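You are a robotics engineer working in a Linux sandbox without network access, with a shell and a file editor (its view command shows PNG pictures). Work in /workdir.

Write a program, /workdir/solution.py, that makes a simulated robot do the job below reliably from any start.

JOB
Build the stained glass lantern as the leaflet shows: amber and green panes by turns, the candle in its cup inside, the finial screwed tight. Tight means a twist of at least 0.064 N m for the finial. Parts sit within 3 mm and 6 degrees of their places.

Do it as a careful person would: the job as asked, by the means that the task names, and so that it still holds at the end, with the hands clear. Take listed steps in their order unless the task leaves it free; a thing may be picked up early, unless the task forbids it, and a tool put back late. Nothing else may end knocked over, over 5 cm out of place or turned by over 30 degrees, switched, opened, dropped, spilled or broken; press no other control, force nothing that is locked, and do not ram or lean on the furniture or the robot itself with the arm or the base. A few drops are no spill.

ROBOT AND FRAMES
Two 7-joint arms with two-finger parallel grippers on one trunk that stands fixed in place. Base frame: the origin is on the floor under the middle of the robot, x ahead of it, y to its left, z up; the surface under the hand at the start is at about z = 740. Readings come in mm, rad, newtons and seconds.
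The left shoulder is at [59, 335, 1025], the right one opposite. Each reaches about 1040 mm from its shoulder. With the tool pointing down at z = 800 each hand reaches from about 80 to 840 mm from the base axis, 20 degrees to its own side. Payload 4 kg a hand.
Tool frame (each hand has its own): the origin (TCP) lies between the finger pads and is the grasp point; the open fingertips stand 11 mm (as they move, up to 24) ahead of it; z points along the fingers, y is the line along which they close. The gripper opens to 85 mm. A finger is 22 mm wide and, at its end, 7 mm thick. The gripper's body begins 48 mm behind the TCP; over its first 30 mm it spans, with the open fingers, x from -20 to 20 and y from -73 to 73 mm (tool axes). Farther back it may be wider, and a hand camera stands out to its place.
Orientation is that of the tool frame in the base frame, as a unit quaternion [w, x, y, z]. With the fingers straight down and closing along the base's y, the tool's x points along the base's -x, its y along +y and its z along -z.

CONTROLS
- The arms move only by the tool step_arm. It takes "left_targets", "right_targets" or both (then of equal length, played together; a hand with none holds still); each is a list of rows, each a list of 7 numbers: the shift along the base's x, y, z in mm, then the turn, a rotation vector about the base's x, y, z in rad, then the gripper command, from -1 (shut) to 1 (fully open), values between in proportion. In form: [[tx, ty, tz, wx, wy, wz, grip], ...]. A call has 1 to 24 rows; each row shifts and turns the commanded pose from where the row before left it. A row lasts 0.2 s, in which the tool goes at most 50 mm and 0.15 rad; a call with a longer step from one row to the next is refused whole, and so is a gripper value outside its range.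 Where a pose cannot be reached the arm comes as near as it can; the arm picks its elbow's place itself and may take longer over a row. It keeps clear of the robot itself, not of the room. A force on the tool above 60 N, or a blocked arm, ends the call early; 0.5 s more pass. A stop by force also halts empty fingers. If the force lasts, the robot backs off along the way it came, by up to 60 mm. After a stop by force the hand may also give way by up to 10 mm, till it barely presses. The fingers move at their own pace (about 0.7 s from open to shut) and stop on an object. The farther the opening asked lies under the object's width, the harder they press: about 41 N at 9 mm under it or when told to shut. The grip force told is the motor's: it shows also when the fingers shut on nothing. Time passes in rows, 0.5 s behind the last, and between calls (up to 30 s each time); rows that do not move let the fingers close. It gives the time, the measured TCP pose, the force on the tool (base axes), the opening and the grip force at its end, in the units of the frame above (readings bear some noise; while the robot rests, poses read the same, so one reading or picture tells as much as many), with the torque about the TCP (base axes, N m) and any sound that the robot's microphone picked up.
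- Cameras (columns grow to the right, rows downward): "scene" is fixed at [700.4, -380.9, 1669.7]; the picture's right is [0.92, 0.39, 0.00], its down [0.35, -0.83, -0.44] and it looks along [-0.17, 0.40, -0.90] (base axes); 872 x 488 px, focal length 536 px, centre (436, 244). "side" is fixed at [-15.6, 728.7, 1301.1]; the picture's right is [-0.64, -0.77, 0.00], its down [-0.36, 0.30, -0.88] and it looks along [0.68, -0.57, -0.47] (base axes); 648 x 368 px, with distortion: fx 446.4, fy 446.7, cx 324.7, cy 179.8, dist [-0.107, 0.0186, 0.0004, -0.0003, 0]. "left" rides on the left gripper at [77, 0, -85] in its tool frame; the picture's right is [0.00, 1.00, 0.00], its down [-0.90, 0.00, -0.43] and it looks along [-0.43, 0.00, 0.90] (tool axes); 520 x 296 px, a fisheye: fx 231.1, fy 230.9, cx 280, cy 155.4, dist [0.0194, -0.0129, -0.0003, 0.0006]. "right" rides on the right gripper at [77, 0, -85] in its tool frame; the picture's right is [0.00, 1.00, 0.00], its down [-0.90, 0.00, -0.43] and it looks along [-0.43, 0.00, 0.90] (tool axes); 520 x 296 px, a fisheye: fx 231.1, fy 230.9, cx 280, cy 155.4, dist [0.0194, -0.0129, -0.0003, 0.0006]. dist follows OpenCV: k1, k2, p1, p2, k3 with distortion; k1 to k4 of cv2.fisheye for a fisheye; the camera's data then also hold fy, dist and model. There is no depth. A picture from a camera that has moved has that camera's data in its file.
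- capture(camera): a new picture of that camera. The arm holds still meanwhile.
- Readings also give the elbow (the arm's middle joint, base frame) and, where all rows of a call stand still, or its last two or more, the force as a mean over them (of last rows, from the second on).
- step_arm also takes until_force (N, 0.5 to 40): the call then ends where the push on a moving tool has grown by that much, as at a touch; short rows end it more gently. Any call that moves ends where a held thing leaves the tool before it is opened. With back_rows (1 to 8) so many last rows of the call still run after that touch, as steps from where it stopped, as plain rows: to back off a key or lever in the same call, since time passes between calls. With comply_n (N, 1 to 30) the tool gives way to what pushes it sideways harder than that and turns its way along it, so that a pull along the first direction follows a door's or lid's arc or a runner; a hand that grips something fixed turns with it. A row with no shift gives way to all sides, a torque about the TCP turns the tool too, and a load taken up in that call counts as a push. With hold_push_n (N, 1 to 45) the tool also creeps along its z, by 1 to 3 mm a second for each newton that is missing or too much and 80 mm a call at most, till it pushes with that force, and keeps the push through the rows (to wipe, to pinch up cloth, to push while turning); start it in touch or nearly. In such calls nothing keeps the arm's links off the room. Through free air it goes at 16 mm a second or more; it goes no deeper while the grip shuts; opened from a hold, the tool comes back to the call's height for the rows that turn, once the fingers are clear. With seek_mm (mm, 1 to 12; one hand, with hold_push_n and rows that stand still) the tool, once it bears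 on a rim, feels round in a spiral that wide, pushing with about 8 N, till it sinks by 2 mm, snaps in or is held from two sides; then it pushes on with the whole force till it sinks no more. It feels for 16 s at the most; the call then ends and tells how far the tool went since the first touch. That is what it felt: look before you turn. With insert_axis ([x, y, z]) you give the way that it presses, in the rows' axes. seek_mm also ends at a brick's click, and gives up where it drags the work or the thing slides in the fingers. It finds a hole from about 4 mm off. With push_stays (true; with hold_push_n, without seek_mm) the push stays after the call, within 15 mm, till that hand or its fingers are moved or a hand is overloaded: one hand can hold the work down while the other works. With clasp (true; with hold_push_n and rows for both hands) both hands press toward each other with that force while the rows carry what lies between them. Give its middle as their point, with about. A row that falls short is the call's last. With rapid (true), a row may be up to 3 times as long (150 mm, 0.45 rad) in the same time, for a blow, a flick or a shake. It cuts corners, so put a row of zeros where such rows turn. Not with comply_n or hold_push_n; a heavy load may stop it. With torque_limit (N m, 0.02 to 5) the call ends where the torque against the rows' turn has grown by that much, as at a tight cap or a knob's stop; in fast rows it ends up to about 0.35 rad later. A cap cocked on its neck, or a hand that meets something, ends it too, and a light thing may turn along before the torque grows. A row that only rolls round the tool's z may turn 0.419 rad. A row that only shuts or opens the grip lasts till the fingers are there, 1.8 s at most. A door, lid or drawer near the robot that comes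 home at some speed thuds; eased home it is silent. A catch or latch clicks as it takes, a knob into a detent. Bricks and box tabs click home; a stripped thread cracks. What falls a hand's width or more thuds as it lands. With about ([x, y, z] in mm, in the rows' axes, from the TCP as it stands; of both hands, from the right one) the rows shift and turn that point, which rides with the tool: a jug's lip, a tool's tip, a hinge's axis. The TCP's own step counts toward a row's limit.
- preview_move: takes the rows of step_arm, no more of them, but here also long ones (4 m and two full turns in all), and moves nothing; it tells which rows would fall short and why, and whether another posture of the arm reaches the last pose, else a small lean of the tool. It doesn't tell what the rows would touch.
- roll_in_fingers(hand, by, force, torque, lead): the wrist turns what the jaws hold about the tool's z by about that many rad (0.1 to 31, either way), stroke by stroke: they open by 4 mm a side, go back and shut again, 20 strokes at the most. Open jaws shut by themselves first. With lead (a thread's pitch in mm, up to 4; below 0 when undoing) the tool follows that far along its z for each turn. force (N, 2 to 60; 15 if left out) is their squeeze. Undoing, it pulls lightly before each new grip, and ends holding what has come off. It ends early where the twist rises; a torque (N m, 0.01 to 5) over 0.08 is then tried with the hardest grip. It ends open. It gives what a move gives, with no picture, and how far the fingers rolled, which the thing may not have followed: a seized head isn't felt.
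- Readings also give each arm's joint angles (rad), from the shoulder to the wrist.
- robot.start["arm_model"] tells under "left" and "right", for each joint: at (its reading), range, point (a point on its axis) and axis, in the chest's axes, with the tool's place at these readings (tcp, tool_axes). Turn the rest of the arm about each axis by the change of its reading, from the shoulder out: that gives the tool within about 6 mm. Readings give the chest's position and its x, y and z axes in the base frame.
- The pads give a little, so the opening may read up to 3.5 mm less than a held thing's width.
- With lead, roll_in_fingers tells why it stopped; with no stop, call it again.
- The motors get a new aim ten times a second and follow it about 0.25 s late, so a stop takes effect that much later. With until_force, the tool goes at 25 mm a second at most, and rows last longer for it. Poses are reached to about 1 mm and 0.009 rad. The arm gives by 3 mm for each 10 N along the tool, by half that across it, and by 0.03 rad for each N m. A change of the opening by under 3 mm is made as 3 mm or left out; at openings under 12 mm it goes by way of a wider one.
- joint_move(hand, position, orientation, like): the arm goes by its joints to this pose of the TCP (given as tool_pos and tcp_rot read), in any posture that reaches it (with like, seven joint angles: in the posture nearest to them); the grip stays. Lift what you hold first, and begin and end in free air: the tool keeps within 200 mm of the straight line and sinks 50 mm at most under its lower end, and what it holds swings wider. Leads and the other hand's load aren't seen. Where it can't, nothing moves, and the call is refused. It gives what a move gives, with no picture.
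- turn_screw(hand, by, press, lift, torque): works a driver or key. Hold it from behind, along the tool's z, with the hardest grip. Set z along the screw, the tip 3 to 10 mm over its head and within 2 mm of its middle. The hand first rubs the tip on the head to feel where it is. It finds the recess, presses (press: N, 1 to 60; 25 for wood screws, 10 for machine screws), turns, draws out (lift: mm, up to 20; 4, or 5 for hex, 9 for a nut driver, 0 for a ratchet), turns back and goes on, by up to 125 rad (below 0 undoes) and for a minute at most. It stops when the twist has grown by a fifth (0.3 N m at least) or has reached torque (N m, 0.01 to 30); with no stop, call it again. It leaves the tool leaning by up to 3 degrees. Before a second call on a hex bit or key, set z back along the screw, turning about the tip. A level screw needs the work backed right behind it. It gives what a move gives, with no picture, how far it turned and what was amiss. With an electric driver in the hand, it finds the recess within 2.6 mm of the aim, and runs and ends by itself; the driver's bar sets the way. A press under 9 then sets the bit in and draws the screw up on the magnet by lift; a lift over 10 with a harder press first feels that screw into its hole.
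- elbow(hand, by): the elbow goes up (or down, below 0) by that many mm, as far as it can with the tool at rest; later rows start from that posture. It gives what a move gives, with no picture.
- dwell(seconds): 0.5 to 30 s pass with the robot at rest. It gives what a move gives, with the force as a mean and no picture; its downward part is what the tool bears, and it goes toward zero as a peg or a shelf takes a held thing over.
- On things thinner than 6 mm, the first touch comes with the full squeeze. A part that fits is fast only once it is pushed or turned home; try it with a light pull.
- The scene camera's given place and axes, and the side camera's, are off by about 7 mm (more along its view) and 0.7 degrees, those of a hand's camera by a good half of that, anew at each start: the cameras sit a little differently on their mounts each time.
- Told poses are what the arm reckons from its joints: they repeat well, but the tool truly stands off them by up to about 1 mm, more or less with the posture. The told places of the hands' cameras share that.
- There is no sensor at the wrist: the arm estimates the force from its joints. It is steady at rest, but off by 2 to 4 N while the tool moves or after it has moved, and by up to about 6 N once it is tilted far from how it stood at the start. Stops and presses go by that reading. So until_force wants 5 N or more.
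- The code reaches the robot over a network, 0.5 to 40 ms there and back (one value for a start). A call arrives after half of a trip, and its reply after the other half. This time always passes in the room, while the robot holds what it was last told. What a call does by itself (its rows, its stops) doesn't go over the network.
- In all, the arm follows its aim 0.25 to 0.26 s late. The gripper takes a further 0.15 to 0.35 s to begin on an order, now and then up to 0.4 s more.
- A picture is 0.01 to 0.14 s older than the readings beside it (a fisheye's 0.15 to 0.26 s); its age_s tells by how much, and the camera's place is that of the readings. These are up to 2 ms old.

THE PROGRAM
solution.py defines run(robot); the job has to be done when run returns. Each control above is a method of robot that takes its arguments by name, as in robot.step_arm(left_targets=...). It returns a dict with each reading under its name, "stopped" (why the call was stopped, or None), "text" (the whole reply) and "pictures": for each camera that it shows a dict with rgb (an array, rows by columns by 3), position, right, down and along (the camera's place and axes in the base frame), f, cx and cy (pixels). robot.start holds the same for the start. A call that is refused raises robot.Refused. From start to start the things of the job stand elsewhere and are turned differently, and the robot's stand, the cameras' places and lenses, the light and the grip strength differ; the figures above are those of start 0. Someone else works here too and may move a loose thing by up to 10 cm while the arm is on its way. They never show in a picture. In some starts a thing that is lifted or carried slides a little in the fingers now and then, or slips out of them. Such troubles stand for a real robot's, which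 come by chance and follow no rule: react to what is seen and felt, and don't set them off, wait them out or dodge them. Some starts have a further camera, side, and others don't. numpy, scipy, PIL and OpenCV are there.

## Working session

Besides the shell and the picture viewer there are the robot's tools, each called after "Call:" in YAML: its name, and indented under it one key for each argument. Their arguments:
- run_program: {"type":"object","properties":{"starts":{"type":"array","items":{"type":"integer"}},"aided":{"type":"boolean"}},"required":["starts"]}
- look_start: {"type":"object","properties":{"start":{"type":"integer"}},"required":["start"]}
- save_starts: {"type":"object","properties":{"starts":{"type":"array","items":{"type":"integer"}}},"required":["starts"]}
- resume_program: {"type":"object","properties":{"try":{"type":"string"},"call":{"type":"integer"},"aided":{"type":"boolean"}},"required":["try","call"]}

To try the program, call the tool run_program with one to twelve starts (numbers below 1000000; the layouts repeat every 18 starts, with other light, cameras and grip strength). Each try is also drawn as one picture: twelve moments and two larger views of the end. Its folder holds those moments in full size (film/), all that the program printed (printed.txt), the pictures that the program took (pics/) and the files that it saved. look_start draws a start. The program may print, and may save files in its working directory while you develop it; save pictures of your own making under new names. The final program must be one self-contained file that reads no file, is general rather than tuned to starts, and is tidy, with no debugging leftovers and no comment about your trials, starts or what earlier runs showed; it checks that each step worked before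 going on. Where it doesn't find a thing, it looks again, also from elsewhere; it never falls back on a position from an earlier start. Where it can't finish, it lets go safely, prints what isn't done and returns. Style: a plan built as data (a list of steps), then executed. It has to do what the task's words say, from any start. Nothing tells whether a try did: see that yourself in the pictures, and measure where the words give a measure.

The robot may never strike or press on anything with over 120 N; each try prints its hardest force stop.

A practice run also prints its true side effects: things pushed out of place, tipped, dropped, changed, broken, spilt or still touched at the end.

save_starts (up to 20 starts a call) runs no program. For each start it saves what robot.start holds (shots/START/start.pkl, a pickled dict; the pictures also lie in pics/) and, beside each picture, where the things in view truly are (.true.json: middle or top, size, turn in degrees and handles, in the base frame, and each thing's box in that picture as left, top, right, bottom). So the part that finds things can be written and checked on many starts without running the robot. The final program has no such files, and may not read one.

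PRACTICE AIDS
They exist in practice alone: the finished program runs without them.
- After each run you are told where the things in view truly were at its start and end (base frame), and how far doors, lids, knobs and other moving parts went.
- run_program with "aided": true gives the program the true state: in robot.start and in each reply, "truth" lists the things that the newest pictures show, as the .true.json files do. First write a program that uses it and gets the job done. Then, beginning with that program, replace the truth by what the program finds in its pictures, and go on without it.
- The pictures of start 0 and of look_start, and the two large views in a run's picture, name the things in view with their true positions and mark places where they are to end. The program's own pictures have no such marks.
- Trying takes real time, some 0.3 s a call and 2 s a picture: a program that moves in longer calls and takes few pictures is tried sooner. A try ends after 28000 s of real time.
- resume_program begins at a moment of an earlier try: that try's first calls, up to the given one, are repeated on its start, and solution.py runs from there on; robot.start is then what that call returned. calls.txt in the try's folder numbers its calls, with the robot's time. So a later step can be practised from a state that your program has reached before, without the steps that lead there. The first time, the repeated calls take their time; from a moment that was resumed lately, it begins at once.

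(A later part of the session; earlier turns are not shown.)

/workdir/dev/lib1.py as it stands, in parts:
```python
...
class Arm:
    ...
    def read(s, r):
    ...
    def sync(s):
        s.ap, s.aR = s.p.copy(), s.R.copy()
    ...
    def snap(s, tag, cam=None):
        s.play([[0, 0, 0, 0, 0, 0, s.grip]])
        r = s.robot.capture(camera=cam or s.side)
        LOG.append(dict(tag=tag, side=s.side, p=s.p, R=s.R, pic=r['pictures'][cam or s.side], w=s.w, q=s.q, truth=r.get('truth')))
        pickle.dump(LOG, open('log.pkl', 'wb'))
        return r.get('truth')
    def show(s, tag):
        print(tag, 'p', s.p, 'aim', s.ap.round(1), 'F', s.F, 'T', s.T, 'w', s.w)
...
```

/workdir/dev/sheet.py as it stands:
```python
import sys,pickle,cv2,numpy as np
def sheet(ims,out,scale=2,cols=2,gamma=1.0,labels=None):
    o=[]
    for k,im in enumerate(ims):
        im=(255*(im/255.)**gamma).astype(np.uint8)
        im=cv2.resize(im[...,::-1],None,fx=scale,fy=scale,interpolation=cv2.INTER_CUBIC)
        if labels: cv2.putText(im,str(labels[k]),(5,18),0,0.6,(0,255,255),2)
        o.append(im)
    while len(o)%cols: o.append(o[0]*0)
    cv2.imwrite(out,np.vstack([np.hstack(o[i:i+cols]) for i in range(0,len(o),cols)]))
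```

Call:
resume_program:
  try: "010_start0"
  call: 169
  aided: true

```text
start 0: the program ran to its end; ended at 360 s after 24 calls; force stops 0; side effects: none; picture: runs/011_start0/film.png
truly, at the start (base frame, mm): lantern frame middle [646.0, 88.0, 797.0], turned 85.0 degrees; candle cup middle [494.0, 74.0, 752.0], turned -109.0 degrees; lantern candle middle [682.0, -71.0, 761.0], turned -141.0 degrees; amber pane middle [589.0, 280.0, 798.0], turned -105.0 degrees; amber pane middle [636.0, 267.0, 798.0], turned -105.0 degrees; amber pane middle [682.0, 255.0, 798.0], turned -105.0 degrees; green pane middle [563.0, -201.0, 798.0], turned -117.0 degrees; green pane middle [606.0, -224.0, 798.0], turned -117.0 degrees; green pane middle [648.0, -246.0, 798.0], turned -117.0 degrees; lantern roof middle [519.0, 448.0, 778.0], turned 81.0 degrees; finial middle [725.0, -253.0, 752.0], turned 68.0 degrees; pane rack middle [634.0, 268.0, 754.0], turned -105.0 degrees; pane rack middle [604.0, -223.0, 754.0], turned -117.0 degrees
truly, at the end (base frame, mm): lantern frame middle [645.0, 88.0, 797.0], turned 86.0 degrees; candle cup middle [494.0, 74.0, 752.0], turned -109.0 degrees; lantern candle middle [682.0, -71.0, 761.0], turned -141.0 degrees; amber pane middle [590.0, 93.0, 804.0], turned -95.0 degrees; amber pane middle [636.0, 267.0, 798.0], turned -105.0 degrees; amber pane middle [682.0, 255.0, 798.0], turned -105.0 degrees; green pane middle [563.0, -201.0, 798.0], turned -117.0 degrees; green pane middle [606.0, -224.0, 798.0], turned -117.0 degrees; green pane middle [649.0, -246.0, 798.0], turned -117.0 degrees; lantern roof middle [645.0, 87.0, 885.0], turned 85.0 degrees; finial middle [645.0, 87.0, 936.0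], turned 109.0 degrees; pane rack middle [634.0, 268.0, 754.0], turned -105.0 degrees; lantern leaflet middle [901.0, -72.0, 873.0], turned -89.0 degrees; pane rack middle [604.0, -223.0, 754.0], turned -117.0 degrees
 3.142', 'strokes: 3']
None 260.9 ['stopped', 'text', 'time_s', 'chest position', 'chest axes', 'fingers rolled', 'strokes', 'truth', 'pictures']
rolled p [645.4  89.1 943.9] aim [645.4  89.1 943.9] F [ 0.3 -3.4 -2.5] T [ 0.39 -0.02  0.03] w 35.6
[([646.0, 89.0, 939.0], -70.0, 0, [916.0, 962.0])] [([646.0, 89.0, 885.0], 85.0, 0, [847.0, 923.0])] [([645.0, 88.0, 797.0], 86.0, 0, [740.0, 855.0])]
   >> ['fingers rolled: 3.142', 'strokes: 3']
None 280.2 ['stopped', 'text', 'time_s', 'chest position', 'chest axes', 'fingers rolled', 'strokes', 'truth', 'pictures']
rolled p [645.1  89.8 943.7] aim [645.1  89.8 943.7] F [-2.6 -3.4 -0.2] T [ 0.47 -0.4   0.03] w 35.6
[([645.0, 89.0, 938.0], 110.0, 0, [915.0, 961.0])] [([645.0, 89.0, 885.0], 85.0, 0, [847.0, 923.0])] [([645.0, 88.0, 797.0], 86.0, 0, [740.0, 855.0])]
   >> ['fingers rolled: 3.142', 'strokes: 3']
None 300.5 ['stopped', 'text', 'time_s', 'chest position', 'chest axes', 'fingers rolled', 'strokes', 'truth', 'pictures']
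rolled p [644.8  88.9 943.8] aim [644.8  88.9 943.8] F [-0.1 -2.5  0.3] T [0.39 0.03 0.05] w 35.6
[([645.0, 88.0, 938.0], -71.0, 0, [915.0, 961.0])] [([645.0, 88.0, 885.0], 84.0, 0, [847.0, 923.0])] [([645.0, 88.0, 797.0], 86.0, 0, [740.0, 855.0])]
   >> ['fingers rolled: 3.142', 'strokes: 3']
None 319.8 ['stopped', 'text', 'time_s', 'chest position', 'chest axes', 'fingers rolled', 'strokes', 'truth', 'pictures']
rolled p [644.9  88.7 943.5] aim [644.9  88.7 943.5] F [-0.1 -3.3 -0.9] T [ 0.48  0.11 -0.04] w 35.6
[([645.0, 88.0, 937.0], 109.0, 0, [914.0, 960.0])] [([645.0, 88.0, 885.0], 84.0, 0, [847.0, 923.0])] [([645.0, 88.0, 797.0], 86.0, 0, [740.0, 855.0])]
   >> ['fingers rolled: 3.142', 'strokes: 3']
None 339.4 ['stopped', 'text', 'time_s', 'chest position', 'chest axes', 'fingers rolled', 'strokes', 'truth', 'pictures']
rolled p [644.9  88.1 943.9] aim [644.9  88.1 943.9] F [ 0.9 -1.5 -0.5] T [ 0.32  0.21 -0.01] w 35.6
[([645.0, 88.0, 937.0], -71.0, 0, [914.0, 960.0])] [([645.0, 88.0, 885.0], 84.0, 0, [847.0, 923.0])] [([645.0, 88.0, 797.0], 86.0, 0, [740.0, 855.0])]
   >> ['fingers rolled: 3.142', 'strokes: 3']
None 359.5 ['stopped', 'text', 'time_s', 'chest position', 'chest axes', 'fingers rolled', 'strokes', 'truth', 'pictures']
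rolled p [644.2  88.4 944.8] aim [644.2  88.4 944.8] F [-1.7 -1.7  0.3] T [ 0.29 -0.34 -0.09] w 36.0
[([645.0, 87.0, 936.0], 109.0, 0, [913.0, 959.0])] [([645.0, 87.0, 885.0], 85.0, 0, [847.0, 923.0])] [([645.0, 88.0, 797.0], 86.0, 0, [740.0, 855.0])]
```

```bash
cd /workdir && cat runs/011_start0/printed.txt | head -12; tail -4 runs/011_start0/calls.txt; cat > dev/explore9.py <<'E'
def tr(T, name):
    return [(t['centre'], t['yaw'], t['tilt'], t['foot_top_z']) for t in (T or []) if name in t['name']]
def run(robot):
    L = Arm(robot, 'left')
    for k in range(3):
        r = robot.roll_in_fingers(hand='left', by=20, force=15, torque=0.08, lead=1.0)
        L.read(r); L.sync(); L.grip = L.w / 42.5 - 1
        print(r['stopped'], r['time_s'], [k for k in r if not k.startswith(('left', 'right'))]); L.show('rolled')
        T = L.snap('rolled'); print(tr(T, 'finial'), tr(T, 'roof'), tr(T, 'frame'))
E
cat dev/lib1.py dev/explore9.py > solution.py
```

```text
   >> ['fingers rolled: 3.142', 'strokes: 3']
None 220.7 ['stopped', 'text', 'time_s', 'chest position', 'chest axes', 'fingers rolled', 'strokes', 'truth', 'pictures']
rolled p [645.   89.4 945.2] aim [645.   89.4 945.2] F [ 0.8 -1.7  0. ] T [ 0.28  0.21 -0.14] w 35.6
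[([645.0, 89.0, 940.0], -71.0, 0, [917.0, 963.0])] [([645.0, 89.0, 885.0], 85.0, 0, [847.0, 923.0])] [([645.0, 88.0, 797.0], 86.0, 0, [740.0, 855.0])]
   >> ['fingers rolled: 3.142', 'strokes: 3']
None 241.0 ['stopped', 'text', 'time_s', 'chest position', 'chest axes', 'fingers rolled', 'strokes', 'truth', 'pictures']
rolled p [645.4  89.2 944.7] aim [645.4  89.2 944.7] F [ 0.1 -3.  -0.2] T [ 0.43  0.09 -0.04] w 35.6
[([646.0, 89.0, 939.0], 110.0, 0, [916.0, 962.0])] [([646.0, 89.0, 885.0], 85.0, 0, [847.0, 923.0])] [([645.0, 88.0, 797.0], 86.0, 0, [740.0, 855.0])]
   >> ['fingers rolled: 3.142', 'strokes: 3']
None 260.9 ['stopped', 'text', 'time_s', 'chest position', 'chest axes', 'fingers rolled', 'strokes', 'truth', 'pictures']
rolled p [645.4  89.1 943.9] aim [645.4  89.1 943.9] F [ 0.3 -3.4 -2.5] T [ 0.39 -0.02  0.03] w 35.6
[([646.0, 89.0, 939.0], -70.0, 0, [916.0, 962.0])] [([646.0, 89.0, 885.0], 85.0, 0, [847.0, 923.0])] [([645.0, 88.0, 797.0], 86.0, 0, [740.0, 855.0])]
190 340.2 s capture
191 359.5 s roll_in_fingers
192 360.2 s step_arm
193 360.2 s capture
```

Call:
resume_program:
  try: "011_start0"
  call: 192
  aided: true

```text
start 0: the program ran to its end; ended at 454 s after 9 calls; force stops 0; side effects: none; picture: runs/012_start0/film.png
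truly, at the start (base frame, mm): lantern frame middle [646.0, 88.0, 797.0], turned 85.0 degrees; candle cup middle [494.0, 74.0, 752.0], turned -109.0 degrees; lantern candle middle [682.0, -71.0, 761.0], turned -141.0 degrees; amber pane middle [589.0, 280.0, 798.0], turned -105.0 degrees; amber pane middle [636.0, 267.0, 798.0], turned -105.0 degrees; amber pane middle [682.0, 255.0, 798.0], turned -105.0 degrees; green pane middle [563.0, -201.0, 798.0], turned -117.0 degrees; green pane middle [606.0, -224.0, 798.0], turned -117.0 degrees; green pane middle [648.0, -246.0, 798.0], turned -117.0 degrees; lantern roof middle [519.0, 448.0, 778.0], turned 81.0 degrees; finial middle [725.0, -253.0, 752.0], turned 68.0 degrees; pane rack middle [634.0, 268.0, 754.0], turned -105.0 degrees; pane rack middle [604.0, -223.0, 754.0], turned -117.0 degrees
truly, at the end (base frame, mm): lantern frame middle [645.0, 88.0, 797.0], turned 86.0 degrees; candle cup middle [494.0, 74.0, 752.0], turned -109.0 degrees; lantern candle middle [682.0, -71.0, 761.0], turned -141.0 degrees; amber pane middle [590.0, 93.0, 804.0], turned -95.0 degrees; amber pane middle [636.0, 267.0, 798.0], turned -105.0 degrees; amber pane middle [682.0, 255.0, 798.0], turned -105.0 degrees; green pane middle [563.0, -201.0, 798.0], turned -117.0 degrees; green pane middle [606.0, -224.0, 798.0], turned -117.0 degrees; green pane middle [649.0, -246.0, 798.0], turned -117.0 degrees; lantern roof middle [646.0, 88.0, 885.0], turned 86.0 degrees; finial middle [646.0, 88.0, 934.0], turned 109.0 degrees; pane rack middle [634.0, 268.0, 754.0], turned -105.0 degrees; lantern leaflet middle [901.0, -72.0, 873.0], turned -89.0 degrees; pane rack middle [604.0, -223.0, 754.0], turned -117.0 degrees
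   >> ['fingers rolled: 12.025', 'strokes: 7', 'stopped: the twist at the wrist rose to the torque asked for']
the twist at the wrist rose to the torque asked for 428.4 ['stopped', 'text', 'time_s', 'chest position', 'chest axes', 'fingers rolled', 'strokes', 'truth', 'pictures']
rolled p [643.7  89.4 946. ] aim [643.7  89.4 946. ] F [-1.  -1.1  0. ] T [ 0.12 -0.12 -0.04] w 36.0
[([645.0, 89.0, 934.0], 116.0, 0, [911.0, 957.0])] [([645.0, 89.0, 885.0], 86.0, 0, [847.0, 923.0])] [([645.0, 88.0, 797.0], 86.0, 0, [740.0, 855.0])]
   >> ['fingers rolled: 0.035', 'strokes: 2', 'stopped: the twist at the wrist rose to the torque asked for']
the twist at the wrist rose to the torque asked for 441.1 ['stopped', 'text', 'time_s', 'chest position', 'chest axes', 'fingers rolled', 'strokes', 'truth', 'pictures']
rolled p [642.8  88.5 946.2] aim [642.8  88.5 946.2] F [ 1.  -2.8 -1.5] T [0.4  0.29 0.07] w 36.0
[([645.0, 88.0, 934.0], 108.0, 0, [911.0, 957.0])] [([645.0, 88.0, 885.0], 85.0, 0, [847.0, 923.0])] [([645.0, 88.0, 797.0], 86.0, 0, [740.0, 855.0])]
   >> ['fingers rolled: 0.035', 'strokes: 2', 'stopped: the twist at the wrist rose to the torque asked for']
the twist at the wrist rose to the torque asked for 453.4 ['stopped', 'text', 'time_s', 'chest position', 'chest axes', 'fingers rolled', 'strokes', 'truth', 'pictures']
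rolled p [643.2  89.5 946.6] aim [643.2  89.5 946.6] F [ 1.  -2.5  0.2] T [ 0.38  0.28 -0.1 ] w 37.2
[([646.0, 88.0, 934.0], 109.0, 0, [911.0, 957.0])] [([646.0, 88.0, 885.0], 86.0, 0, [847.0, 923.0])] [([645.0, 88.0, 797.0], 86.0, 0, [740.0, 855.0])]
```

```bash
cd /workdir && tail -3 runs/012_start0/calls.txt; cat > dev/explore9.py <<'E'
def tr(T, name):
    return [(t['centre'], t['yaw'], t['tilt'], t['foot_top_z']) for t in (T or []) if name in t['name']]
def run(robot):
    L = Arm(robot, 'left')
    for tq in (0.1, 0.12, 0.15, 0.2, 0.3, 0.5):
        r = robot.roll_in_fingers(hand='left', by=1.0, force=15, torque=tq, lead=1.0)
        L.read(r); L.sync(); L.grip = L.w / 42.5 - 1
        print(tq, r['stopped'], r['time_s']); L.show('rolled')
        T = L.snap('rolled'); print(tr(T, 'finial'), tr(T, 'roof'), tr(T, 'frame'))
E
cat dev/lib1.py dev/explore9.py > solution.py
```

```text
199 453.4 s roll_in_fingers
200 454.1 s step_arm
201 454.1 s capture
```

Call:
resume_program:
  try: "012_start0"
  call: 200
  aided: true

```text
start 0: the program ran to its end; ended at 527 s after 18 calls; force stops 0; side effects: none; picture: runs/013_start0/film.png
truly, at the start (base frame, mm): lantern frame middle [646.0, 88.0, 797.0], turned 85.0 degrees; candle cup middle [494.0, 74.0, 752.0], turned -109.0 degrees; lantern candle middle [682.0, -71.0, 761.0], turned -141.0 degrees; amber pane middle [589.0, 280.0, 798.0], turned -105.0 degrees; amber pane middle [636.0, 267.0, 798.0], turned -105.0 degrees; amber pane middle [682.0, 255.0, 798.0], turned -105.0 degrees; green pane middle [563.0, -201.0, 798.0], turned -117.0 degrees; green pane middle [606.0, -224.0, 798.0], turned -117.0 degrees; green pane middle [648.0, -246.0, 798.0], turned -117.0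 degrees; lantern roof middle [519.0, 448.0, 778.0], turned 81.0 degrees; finial middle [725.0, -253.0, 752.0], turned 68.0 degrees; pane rack middle [634.0, 268.0, 754.0], turned -105.0 degrees; pane rack middle [604.0, -223.0, 754.0], turned -117.0 degrees
truly, at the end (base frame, mm): lantern frame middle [645.0, 87.0, 797.0], turned 85.0 degrees; candle cup middle [494.0, 74.0, 752.0], turned -109.0 degrees; lantern candle middle [682.0, -71.0, 761.0], turned -141.0 degrees; amber pane middle [590.0, 93.0, 804.0], turned -95.0 degrees; amber pane middle [636.0, 267.0, 798.0], turned -105.0 degrees; amber pane middle [682.0, 255.0, 798.0], turned -105.0 degrees; green pane middle [563.0, -201.0, 798.0], turned -117.0 degrees; green pane middle [606.0, -224.0, 798.0], turned -117.0 degrees; green pane middle [649.0, -246.0, 798.0], turned -117.0 degrees; lantern roof middle [645.0, 88.0, 885.0], turned 83.0 degrees; finial middle [645.0, 88.0, 934.0], turned 107.0 degrees; pane rack middle [634.0, 268.0, 754.0], turned -105.0 degrees; lantern leaflet middle [901.0, -72.0, 873.0], turned -89.0 degrees; pane rack middle [604.0, -223.0, 754.0], turned -117.0 degrees
   >> ['fingers rolled: 0.035', 'strokes: 2', 'stopped: the twist at the wrist rose to the torque asked for']
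0.1 the twist at the wrist rose to the torque asked for 466.4
rolled p [643.   89.7 946.6] aim [643.   89.7 946.6] F [-1.  -2.2 -0.6] T [ 0.19 -0.01  0.02] w 36.8
[([646.0, 88.0, 934.0], 109.0, 0, [911.0, 957.0])] [([646.0, 88.0, 885.0], 86.0, 0, [847.0, 923.0])] [([645.0, 88.0, 797.0], 86.0, 0, [740.0, 855.0])]
   >> ['fingers rolled: 0.035', 'strokes: 2', 'stopped: the twist at the wrist rose to the torque asked for']
0.12 the twist at the wrist rose to the torque asked for 478.8
rolled p [643.4  89.6 946.5] aim [643.4  89.6 946.5] F [ 0.6 -0.7  1.1] T [ 0.11  0.2  -0.06] w 36.0
[([646.0, 87.0, 934.0], 109.0, 0, [911.0, 957.0])] [([646.0, 87.0, 885.0], 86.0, 0, [847.0, 923.0])] [([645.0, 88.0, 797.0], 86.0, 0, [740.0, 855.0])]
   >> ['fingers rolled: 0.035', 'strokes: 2', 'stopped: the twist at the wrist rose to the torque asked for']
0.15 the twist at the wrist rose to the torque asked for 491.8
rolled p [643.1  90.2 946.5] aim [643.1  90.2 946.5] F [ 0.2 -1.8  0.6] T [ 0.34  0.01 -0.08] w 36.0
[([645.0, 87.0, 934.0], 109.0, 0, [911.0, 957.0])] [([645.0, 87.0, 885.0], 86.0, 0, [847.0, 923.0])] [([645.0, 88.0, 797.0], 86.0, 0, [740.0, 855.0])]
   >> ['fingers rolled: 0.035', 'strokes: 2', 'stopped: the twist at the wrist rose to the torque asked for']
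0.2 the twist at the wrist rose to the torque asked for 504.2
rolled p [643.4  90.1 946.6] aim [643.4  90.1 946.6] F [ 0.6 -1.6  0.8] T [0.27 0.12 0.07] w 36.0
[([645.0, 87.0, 934.0], 109.0, 0, [911.0, 957.0])] [([645.0, 87.0, 885.0], 86.0, 0, [847.0, 923.0])] [([645.0, 88.0, 797.0], 85.0, 0, [740.0, 855.0])]
   >> ['fingers rolled: 0.14', 'strokes: 2', 'stopped: the twist at the wrist rose to the torque asked for']
0.3 the twist at the wrist rose to the torque asked for 518.1
rolled p [644.4  91.2 947.1] aim [644.4  91.2 947.1] F [-0.2 -2.5 -1.1] T [0.37 0.01 0.01] w 36.8
[([645.0, 88.0, 934.0], 107.0, 0, [911.0, 957.0])] [([645.0, 88.0, 885.0], 84.0, 0, [847.0, 923.0])] [([645.0, 88.0, 797.0], 85.0, 0, [740.0, 855.0])]
   >> ['fingers rolled: 0.995', 'strokes: 1']
0.5 None 526.7
rolled p [646.6  90.7 948.3] aim [646.6  90.7 948.3] F [ 1.9 -1.8 -1.5] T [0.16 0.5  0.01] w 36.0
[([645.0, 88.0, 934.0], 107.0, 0, [911.0, 957.0])] [([645.0, 88.0, 885.0], 83.0, 0, [847.0, 923.0])] [([645.0, 87.0, 797.0], 85.0, 0, [740.0, 855.0])]
```

```bash
cd /workdir && cat > tmp/v1.py <<'E'
import sys; sys.path.insert(0,'dev')
from sheet import *
ims=[];lab=[]
for i in (1,4,7,10,13,15):
    s=pickle.load(open(f'shots/{i}/start.pkl','rb'))
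    for c in ('left','right'):
        ims.append(s['pictures'][c]['rgb']); lab.append(f'{i}{c}')
sheet(ims,'tmp/a.png',scale=1.2,cols=3,labels=lab)
ims=[];lab=[]
for i in (1,4,7,10,13,15):
    s=pickle.load(open(f'shots/{i}/start.pkl','rb'))
    ims.append(cv2.resize(s['pictures']['scene']['rgb'],(872,488))); lab.append(f'{i}')
    p=s['pictures']['scene']; print(i,p['rgb'].shape,p['position'],p['f'],p.get('model'),p.get('dist'), s['pictures']['left']['rgb'].shape,s['pictures']['left']['f'])
sheet(ims,'tmp/b.png',scale=1,cols=2,labels=lab)
E
python tmp/v1.py
```

```text
1 (488, 872, 3) [ 496.  1259.9 1683.2] 670.4 None None (296, 520, 3) 231.1
4 (488, 872, 3) [  97.3  911.  1463.3] 670.4 None None (296, 520, 3) 231.1
7 (488, 872, 3) [-204.8 1133.  1603.8] 670.4 None None (296, 520, 3) 231.1
10 (488, 872, 3) [  13.7 -397.  1479.1] 660.4 None None (296, 520, 3) 231.1
13 (488, 872, 3) [ 173.3 -344.4 1613. ] 571.8 None None (296, 520, 3) 231.1
15 (488, 872, 3) [ 882.3 -419.9 1619.5] 670.4 None None (296, 520, 3) 231.1
```

View /workdir/tmp/a.png

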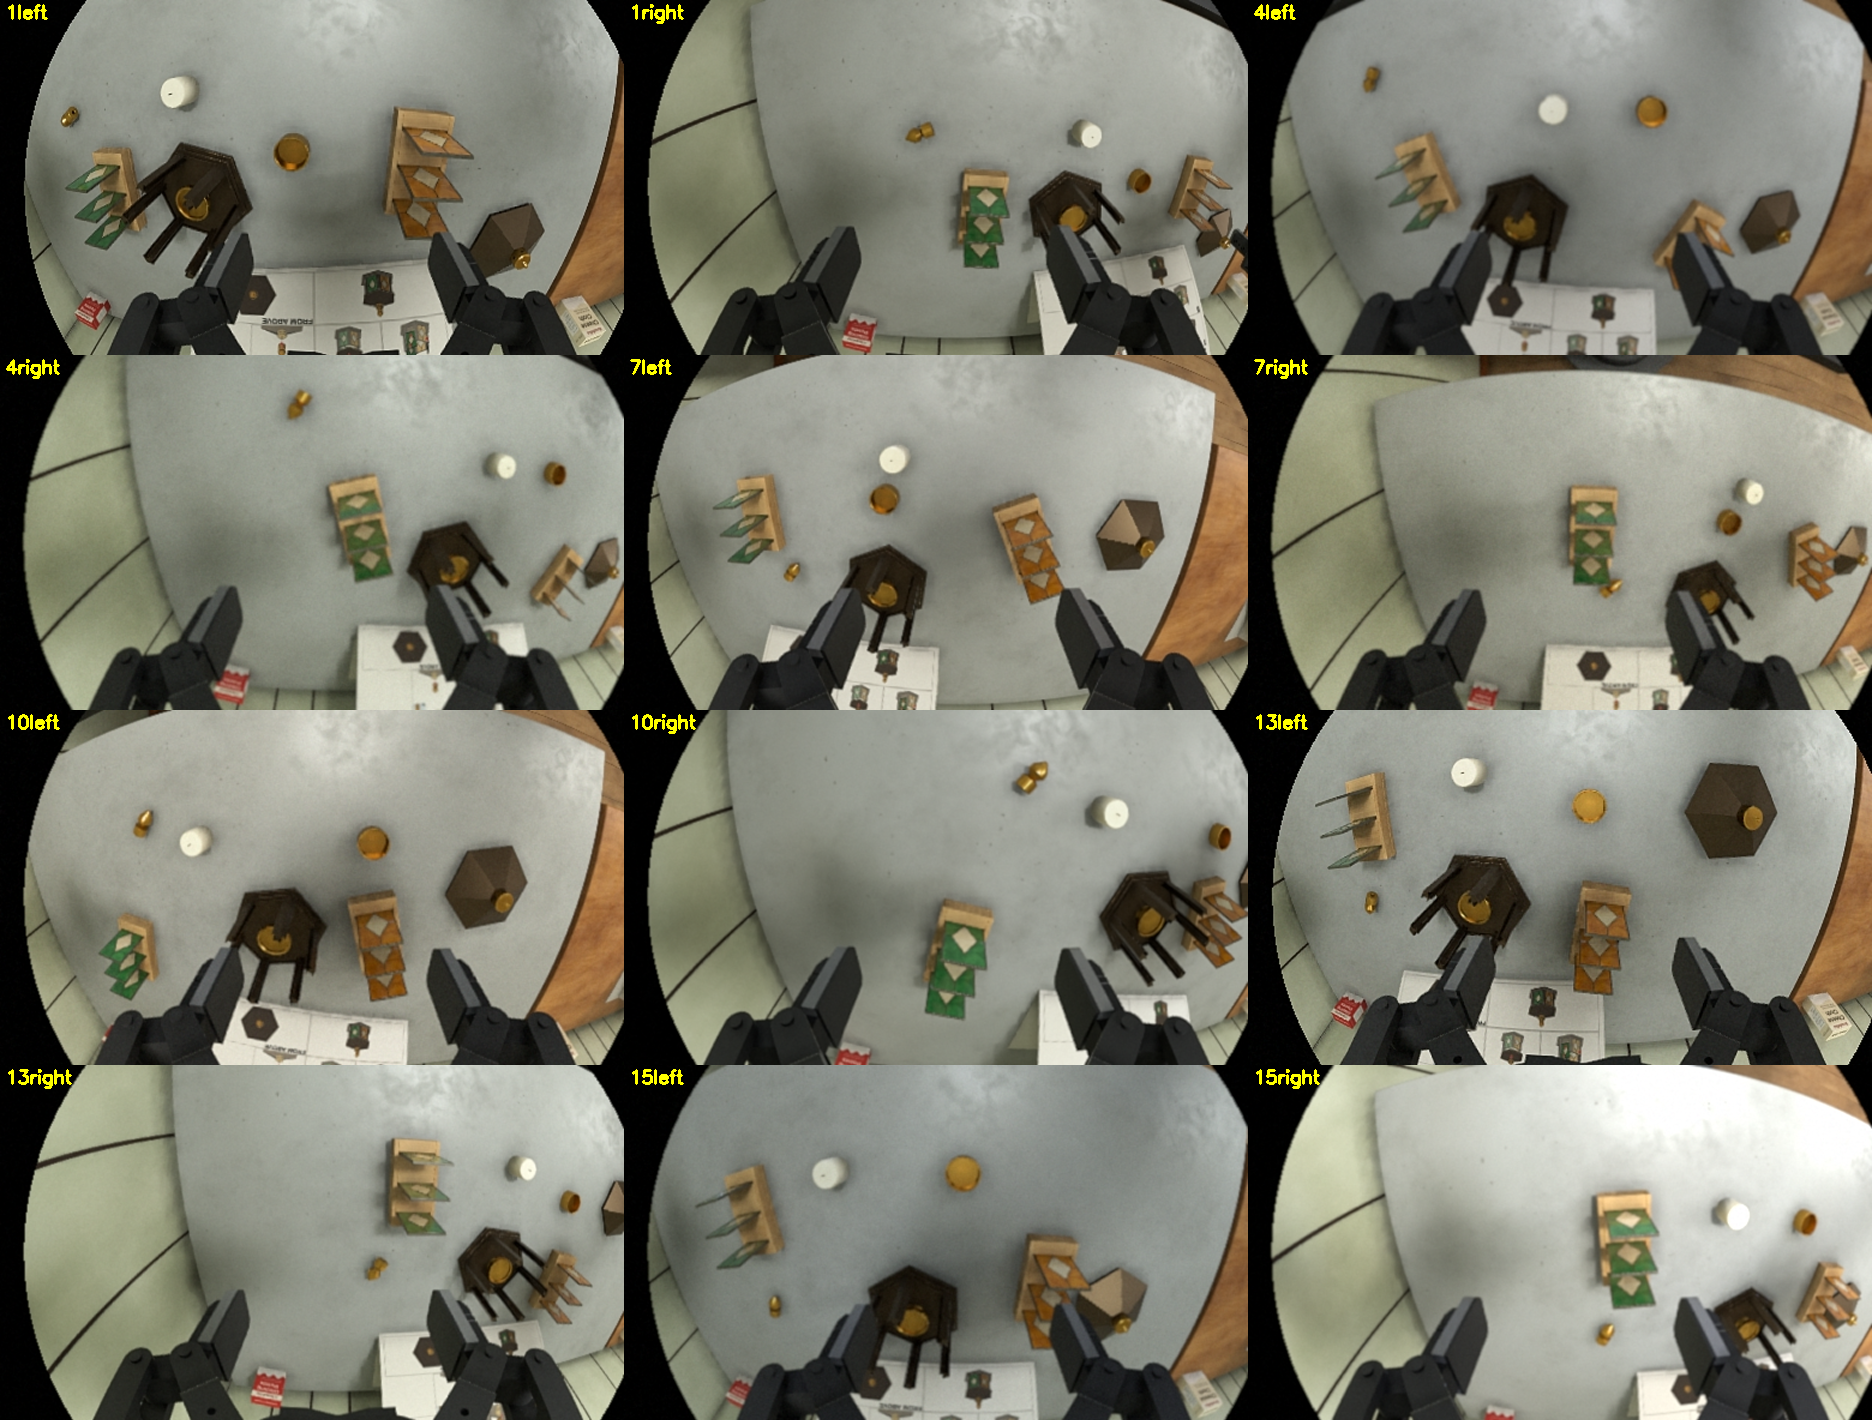

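View /workdir/tmp/b.png

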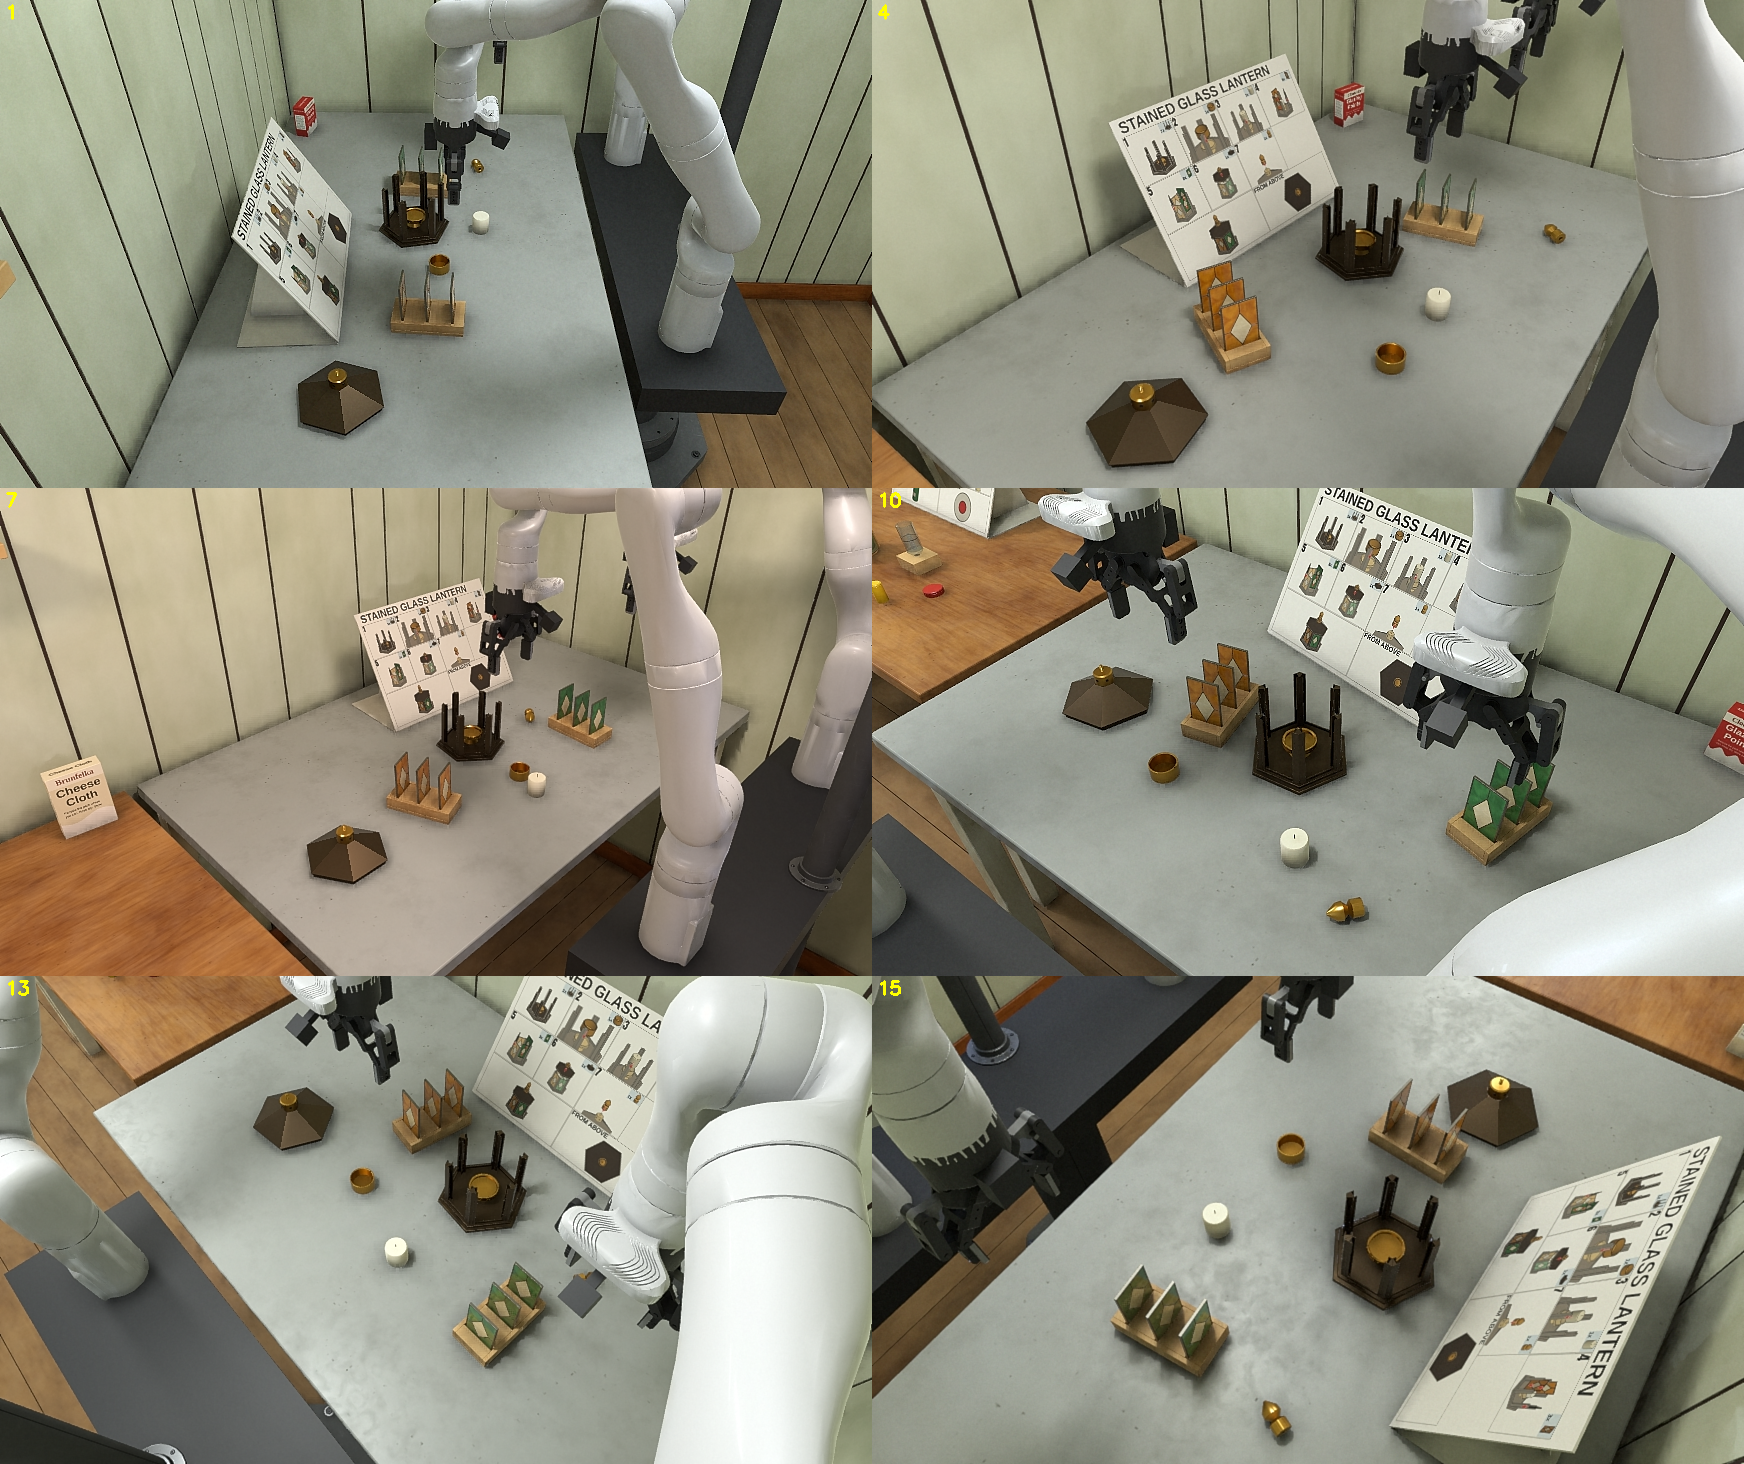

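```bash
cd /workdir && for i in 3 4 5 6; do echo "--- $i"; sed -n '/^def run/,$p' dev/explore$i.py; done; cat dev/plan_view.py
```

```text
--- 3
def run(robot):
    L, Rr = Arm(robot, 'left'), Arm(robot, 'right')
    log = []
    rad = np.radians
    def snap(a, tag, cam=None):
        a.play([[0, 0, 0, 0, 0, 0, a.grip]])
        r = robot.capture(camera=cam or a.side)
        pic = r['pictures'][cam or a.side]
        o = Rr if a is L else L
        log.append(dict(tag=tag, side=a.side, p=a.p, R=a.R, pic=pic, w=a.w, q=a.q, other=(o.p, o.R, o.w)))
        print(tag, a.p, a.q, a.w)
    Rr.go([420, -330, 1050], rz(rad(-90)) @ DOWN)
    # right tool level, pointing to +y, camera on top
    R = rz(rad(-90)) @ ry(rad(50)) @ DOWN
    Rr.go([420, -300, 1000], R)
    R = rz(rad(-90)) @ ry(rad(100)) @ DOWN
    Rr.go([420, -200, 930], R)
    L.go([420, 60, 900], DOWN); snap(Rr, 'hand')
    L.go([420, 60, 900], rz(rad(90)) @ DOWN); snap(Rr, 'hand90')
    L.grip = 0.1; L.play([[0, 0, 0, 0, 0, 0, L.grip]]); snap(Rr, 'hand90')
    L.grip = -1; L.play([[0, 0, 0, 0, 0, 0, L.grip]]); snap(Rr, 'hand90')
    L.go([420, 60, 900], rz(rad(180)) @ DOWN); snap(Rr, 'hand180')
    L.go([420, 60, 900], rz(rad(270)) @ DOWN); snap(Rr, 'hand270')
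    # small steps
    for d in (0.3, 0.3, 0.3, 0.3, -0.3, -0.3, -0.3, -0.3, 1, 1, -1, -1, 0, 0):
        r = L.play([[d, 0, 0, 0, 0, 0, -1]]); print(d, L.p, L.F, r['left_wrist_torque'], r['time_s'])
    for d in (30, -30, 30, -30, 30, -30):
        r = L.play([[d, d, 0, 0, 0, 0, -1]]); print(d, L.p, L.F, r['left_wrist_torque'], r['time_s'])
        r = robot.dwell(seconds=0.5); L.read(r); print(' dwell', L.p, L.F, r['left_wrist_torque'], r['time_s'])
    print(r['text'])
    print(robot.preview_move(left_targets=[[100, 0, 0, 0, 0, 0, 1], [500, 0, 0, 0, 0, 0, 1]]))
    print(robot.preview_move(left_targets=[[100, 0, 0, 0, 0, 0, 1], [0, 0, 0, 0, 0, 2, 1]]))
    print(robot.preview_move(left_targets=[[100, 0, 0, 0, 0, 0, 1]]))
    pickle.dump(log, open('log.pkl', 'wb'))
--- 4
def run(robot):
    L, Rr = Arm(robot, 'left'), Arm(robot, 'right')
    c = np.array([645.9, 87.9, 0])
    Z = lambda z: np.array([0, 0, z])
    Rr.go([400, -280, 1050], DOWN)
    # fingertip reach at several openings
    L.go([420, 200, 800], yawR(25))
    for w in (56, 45, 25, 0):
        L.jaws(w)
        L.go([420, 200, 770]); L.by([0, 0, -15], step=1, until_force=5); L.show(f'table w={w}')
        L.go([420, 200, 800])
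    L.jaws(65)
    L.go([494, 74, 830]); L.snap('cup_pre')
    L.go([494, 74, 770], step=20); L.jaws(30); L.snap('cup_grip')
    L.go([494, 74, 920]); L.snap('cup_up')
    L.go(c + Z(920)); L.snap('cup_over')
    L.go(c + Z(820), step=20); L.snap('cup_near'); L.show('near')
    L.by([0, 0, -24], step=1, until_force=5); L.show('cup touch'); print(tr(L.snap('cup_touch'), 'cup'))
    L.jaws(55)
    L.go(c + Z(920), step=20); print(tr(L.snap('cup_done'), 'cup'))
    L.go([682, -71, 920]); L.go([682, -71, 840]); L.snap('candle_pre')
    L.go([682, -71, 786], step=20); L.jaws(28)
    L.go([682, -71, 930]); L.snap('candle_up')
    L.go(c + Z(930)); L.go(c + Z(855), step=20); L.snap('candle_near')
    L.go(c + Z(832), step=3, until_force=5); L.show('candle 1')
    L.by([0, 0, -16], step=1, until_force=5); L.show('candle touch'); print(tr(L.snap('candle_touch'), 'candle'))
    L.jaws(50)
    L.go(c + Z(920), step=20); print(tr(L.snap('candle_done'), 'candle'))
    # pane by its edges
    L.jaws(72)
    L.go([589, 280, 920], yawR(-15)); L.go([589, 280, 885]); L.snap('pane_pre')
    L.go([590.5, 279.6, 854], step=10); L.jaws(45); L.snap('pane_grip')
    L.by([0, 0, 30], step=5); L.by([0, 0, 95]); print(tr(L.snap('pane_up'), 'amber'))
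    n = rz(rad(175)) @ [1, 0, 0]
    L.go(c + 56 * n + Z(979), yawR(-5)); print(tr(L.snap('pane_over'), 'amber'))
    L.go(c + 56 * n + Z(965)); print(tr(L.snap('pane_over2'), 'amber'))
    L.snap('scene', 'scene')
--- 5
def run(robot):
    L, Rr = Arm(robot, 'left'), Arm(robot, 'right')
    c = np.array([645.9, 87.9, 0])
    Z = lambda z: np.array([0, 0, z])
    Rr.go([400, -280, 1050], DOWN)
    L.jaws(72)
    L.go([589, 280, 920], yawR(-15)); L.go([590.5, 279.6, 885])
    L.go([590.5, 279.6, 854], step=5, until_force=8); L.jaws(45)
    L.by([0, 0, 30], step=5); L.by([0, 0, 90])
    n = rz(rad(175)) @ [1, 0, 0]; t = rz(rad(85)) @ [1, 0, 0]
    R = rz(rad(-5)) @ ry(rad(-2)) @ DOWN
    L.go(c + 56 * n + Z(974), R); print(tr(L.snap('pane_over'), 'amber')[0])
    for dn, dt in [(0, 0), (0, .5), (0, -.5), (0, 1), (0, -1), (0, 1.5), (0, -1.5), (0, 2), (0, -2), (0, 3), (0, -3), (1, 0), (-1, 0), (2, 0), (-2, 0), (3, 0), (-3, 0), (4, 0), (-4, 0)]:
        L.go(c + (56 + dn) * n + dt * t + Z(965))
        r = L.by([0, 0, -12], step=1, until_force=6)
        e = L.p - c
        print((dn, dt), 'hit' if r['stopped'] else 'in ', 'n %.1f t %.1f z %.1f' % (e @ n - 56, e @ t, e[2]), L.F, L.T)
        L.by([0, 0, 965 - L.ap[2]], step=6)
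        if dn == 0 and abs(dt) in (1, 2, 3) or abs(dn) >= 2:
            T = L.snap('t'); print('    ', tr(T, 'frame'), tr(T, 'amber')[0])
--- 6
def run(robot):
    L, Rr = Arm(robot, 'left'), Arm(robot, 'right')
    c = np.array([645.9, 87.9, 0])
    Z = lambda z: np.array([0, 0, z])
    Rr.go([400, -280, 1050], DOWN)
    L.jaws(72)
    L.go([589, 280, 920], yawR(-15)); L.go([590.5, 279.6, 885])
    L.go([590.5, 279.6, 848], step=5, until_force=8); L.jaws(45)
    L.by([0, 0, 30], step=5); L.by([0, 0, 90])
    n = rz(rad(175)) @ [1, 0, 0]; t = rz(rad(85)) @ [1, 0, 0]
    R = rz(rad(-5)) @ ry(rad(-2)) @ DOWN
    L.go(c + 56 * n + Z(968), R); print(tr(L.snap('pane_over'), 'amber')[0])
    L.go(c + 56 * n + Z(880), step=4, until_force=8); L.show('pane down')
    L.go(c + 56 * n + Z(870), step=1, until_force=5); L.show('fingers on posts')
    L.by([0, 0, 1.5]); print(tr(L.snap('pane_in'), 'amber')[0])
    L.jaws(64); print(tr(L.snap('pane_released'), 'amber')[0])
    L.by([0, 0, 40]); L.snap('pane_done')
    # roof
    L.go([519, 448, 920], yawR(-9 + 60)); L.jaws(55); L.go([519, 448, 860]); L.snap('roof_pre')
    L.go([519, 448, 808], step=5, until_force=8); L.jaws(0); L.snap('roof_grip')
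    L.go([519, 448, 940]); print(tr(L.snap('roof_up'), 'roof')); L.show('roof up')
    R = yawR(-5 + 60)
    L.go(c + Z(935), R); L.snap('roof_over'); L.snap('scene', 'side')
    for dx, dy, da in [(0, 0, 0), (1.5, 0, 0), (-1.5, 0, 0), (0, 1.5, 0), (0, -1.5, 0), (3, 0, 0), (-3, 0, 0), (0, 3, 0), (0, -3, 0), (0, 0, 2), (0, 0, -2), (0, 0, 4), (0, 0, -4), (0, 0, 0)]:
        L.go(c + [dx, dy, 926], rz(rad(da)) @ R)
        r = L.by([0, 0, -20], step=1, until_force=6)
        print((dx, dy, da), 'hit' if r['stopped'] else 'in ', (L.p - c).round(1), L.F, L.T)
        T = L.snap('t'); print('    ', tr(T, 'frame'), tr(T, 'roof'))
        if (dx, dy, da) != (0, 0, 0) or len(LOG) < 15: L.by([0, 0, 926 - L.ap[2]], step=6)
    L.jaws(50); L.by([0, 0, 35]); T = L.snap('roof_done'); print('    ', tr(T, 'frame'), tr(T, 'roof'))
    L.go([400, 400, 1000])
    # finial
    Rr.jaws(45)
    Rr.go([725, -253, 900], yawR(-22 - 90)); Rr.go([725, -253, 830]); print(tr(Rr.snap('finial_pre'), 'finial'))
    Rr.go([725, -253, 790]); Rr.snap('finial_pre')
import sys; sys.path.insert(0,'dev')
from geo import *
outs=[]
for i in range(18):
    s=pickle.load(open(f'shots/{i}/start.pkl','rb'))
    X,Y=np.meshgrid(np.arange(1200,100,-5.),np.arange(900,-900,-5.),indexing='ij')
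    P=np.stack([X,Y,0*X+740],-1)
    a=Cam(s['pictures']['right']).sample(P); b=Cam(s['pictures']['left']).sample(P)
    im=np.where((Y<0)[...,None],a,b)[...,::-1].copy()
    for y in (-700,-600,-500,0,500,700): cv2.line(im,(int((900-y)/5),0),(int((900-y)/5),220),(0,0,255),1)
    for x in (300,800,1000): cv2.line(im,(0,int((1200-x)/5)),(360,int((1200-x)/5)),(255,0,0),1)
    cv2.putText(im,str(i),(3,15),0,.6,(0,255,255),2)
    outs.append(im)
cv2.imwrite('tmp/e0.png',np.vstack([np.hstack(outs[k:k+4]) for k in (0,4,8,12)]+[np.hstack(outs[16:]+outs[:2])]))
```

```bash
cd /workdir && cat > dev/layouts.py <<'E'
import json,glob,numpy as np,cv2,pickle
def layout(i):
    T={}
    for f in glob.glob(f'shots/{i}/pics/*.true.json'):
        d=json.load(open(f))
        d=d if isinstance(d,list) else d.get('things',d)
        for t in d: T[(t['name'],tuple(t['centre']))]=t
    return list(T.values())
if __name__=='__main__':
    outs=[]
    for i in range(18):
        im=np.full((300,480,3),235,np.uint8)
        P=lambda x,y:(int((750-y)/3),int((1050-x)/3))
        for t in layout(i):
            c=t['centre'];n=t['name'];a=np.radians(t['yaw'])
            R=np.array([[np.cos(a),-np.sin(a)],[np.sin(a),np.cos(a)]])
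            if 'frame' in n or 'roof' in n: pts=np.array([[83*np.cos(k*np.pi/3),83*np.sin(k*np.pi/3)] for k in range(6)])
            elif 'cup' in n or 'candle' in n or 'finial' in n: pts=np.array([[22*np.cos(k*np.pi/6),22*np.sin(k*np.pi/6)] for k in range(12)])
            else: pts=np.array([[-1,-1],[1,-1],[1,1],[-1,1]])*np.array(t['size'][:2])/2
            pts=pts@R.T+c[:2]
            col={'lantern frame':(0,0,0),'lantern roof':(30,60,110),'candle cup':(0,160,230),'lantern candle':(255,150,150),'finial':(200,0,200),'amber pane':(0,100,255),'green pane':(0,160,0)}.get(n,(120,120,120))
            cv2.polylines(im,[np.array([P(*p) for p in pts])],True,col,2)
        for sy in (335,-335): cv2.circle(im,P(59,sy),int(625/3),(200,200,0),1)
        cv2.line(im,P(300,750),P(300,-750),(180,180,180),1)
        cv2.rectangle(im,(0,0),(479,299),(0,0,0),1)
        cv2.putText(im,str(i),(5,20),0,.7,(0,0,255),2); outs.append(im[20:280,20:440])
    for im,i in zip(outs,range(18)): cv2.putText(im,str(i),(5,20),0,.7,(0,0,255),2)
    cv2.imwrite('tmp/a.png',np.vstack([np.hstack(outs[k:k+4]) for k in (0,4,8,12)]+[np.hstack(outs[16:]+[outs[0]*0]*2)]))
E
python dev/layouts.py
```

```text
(no output)
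```

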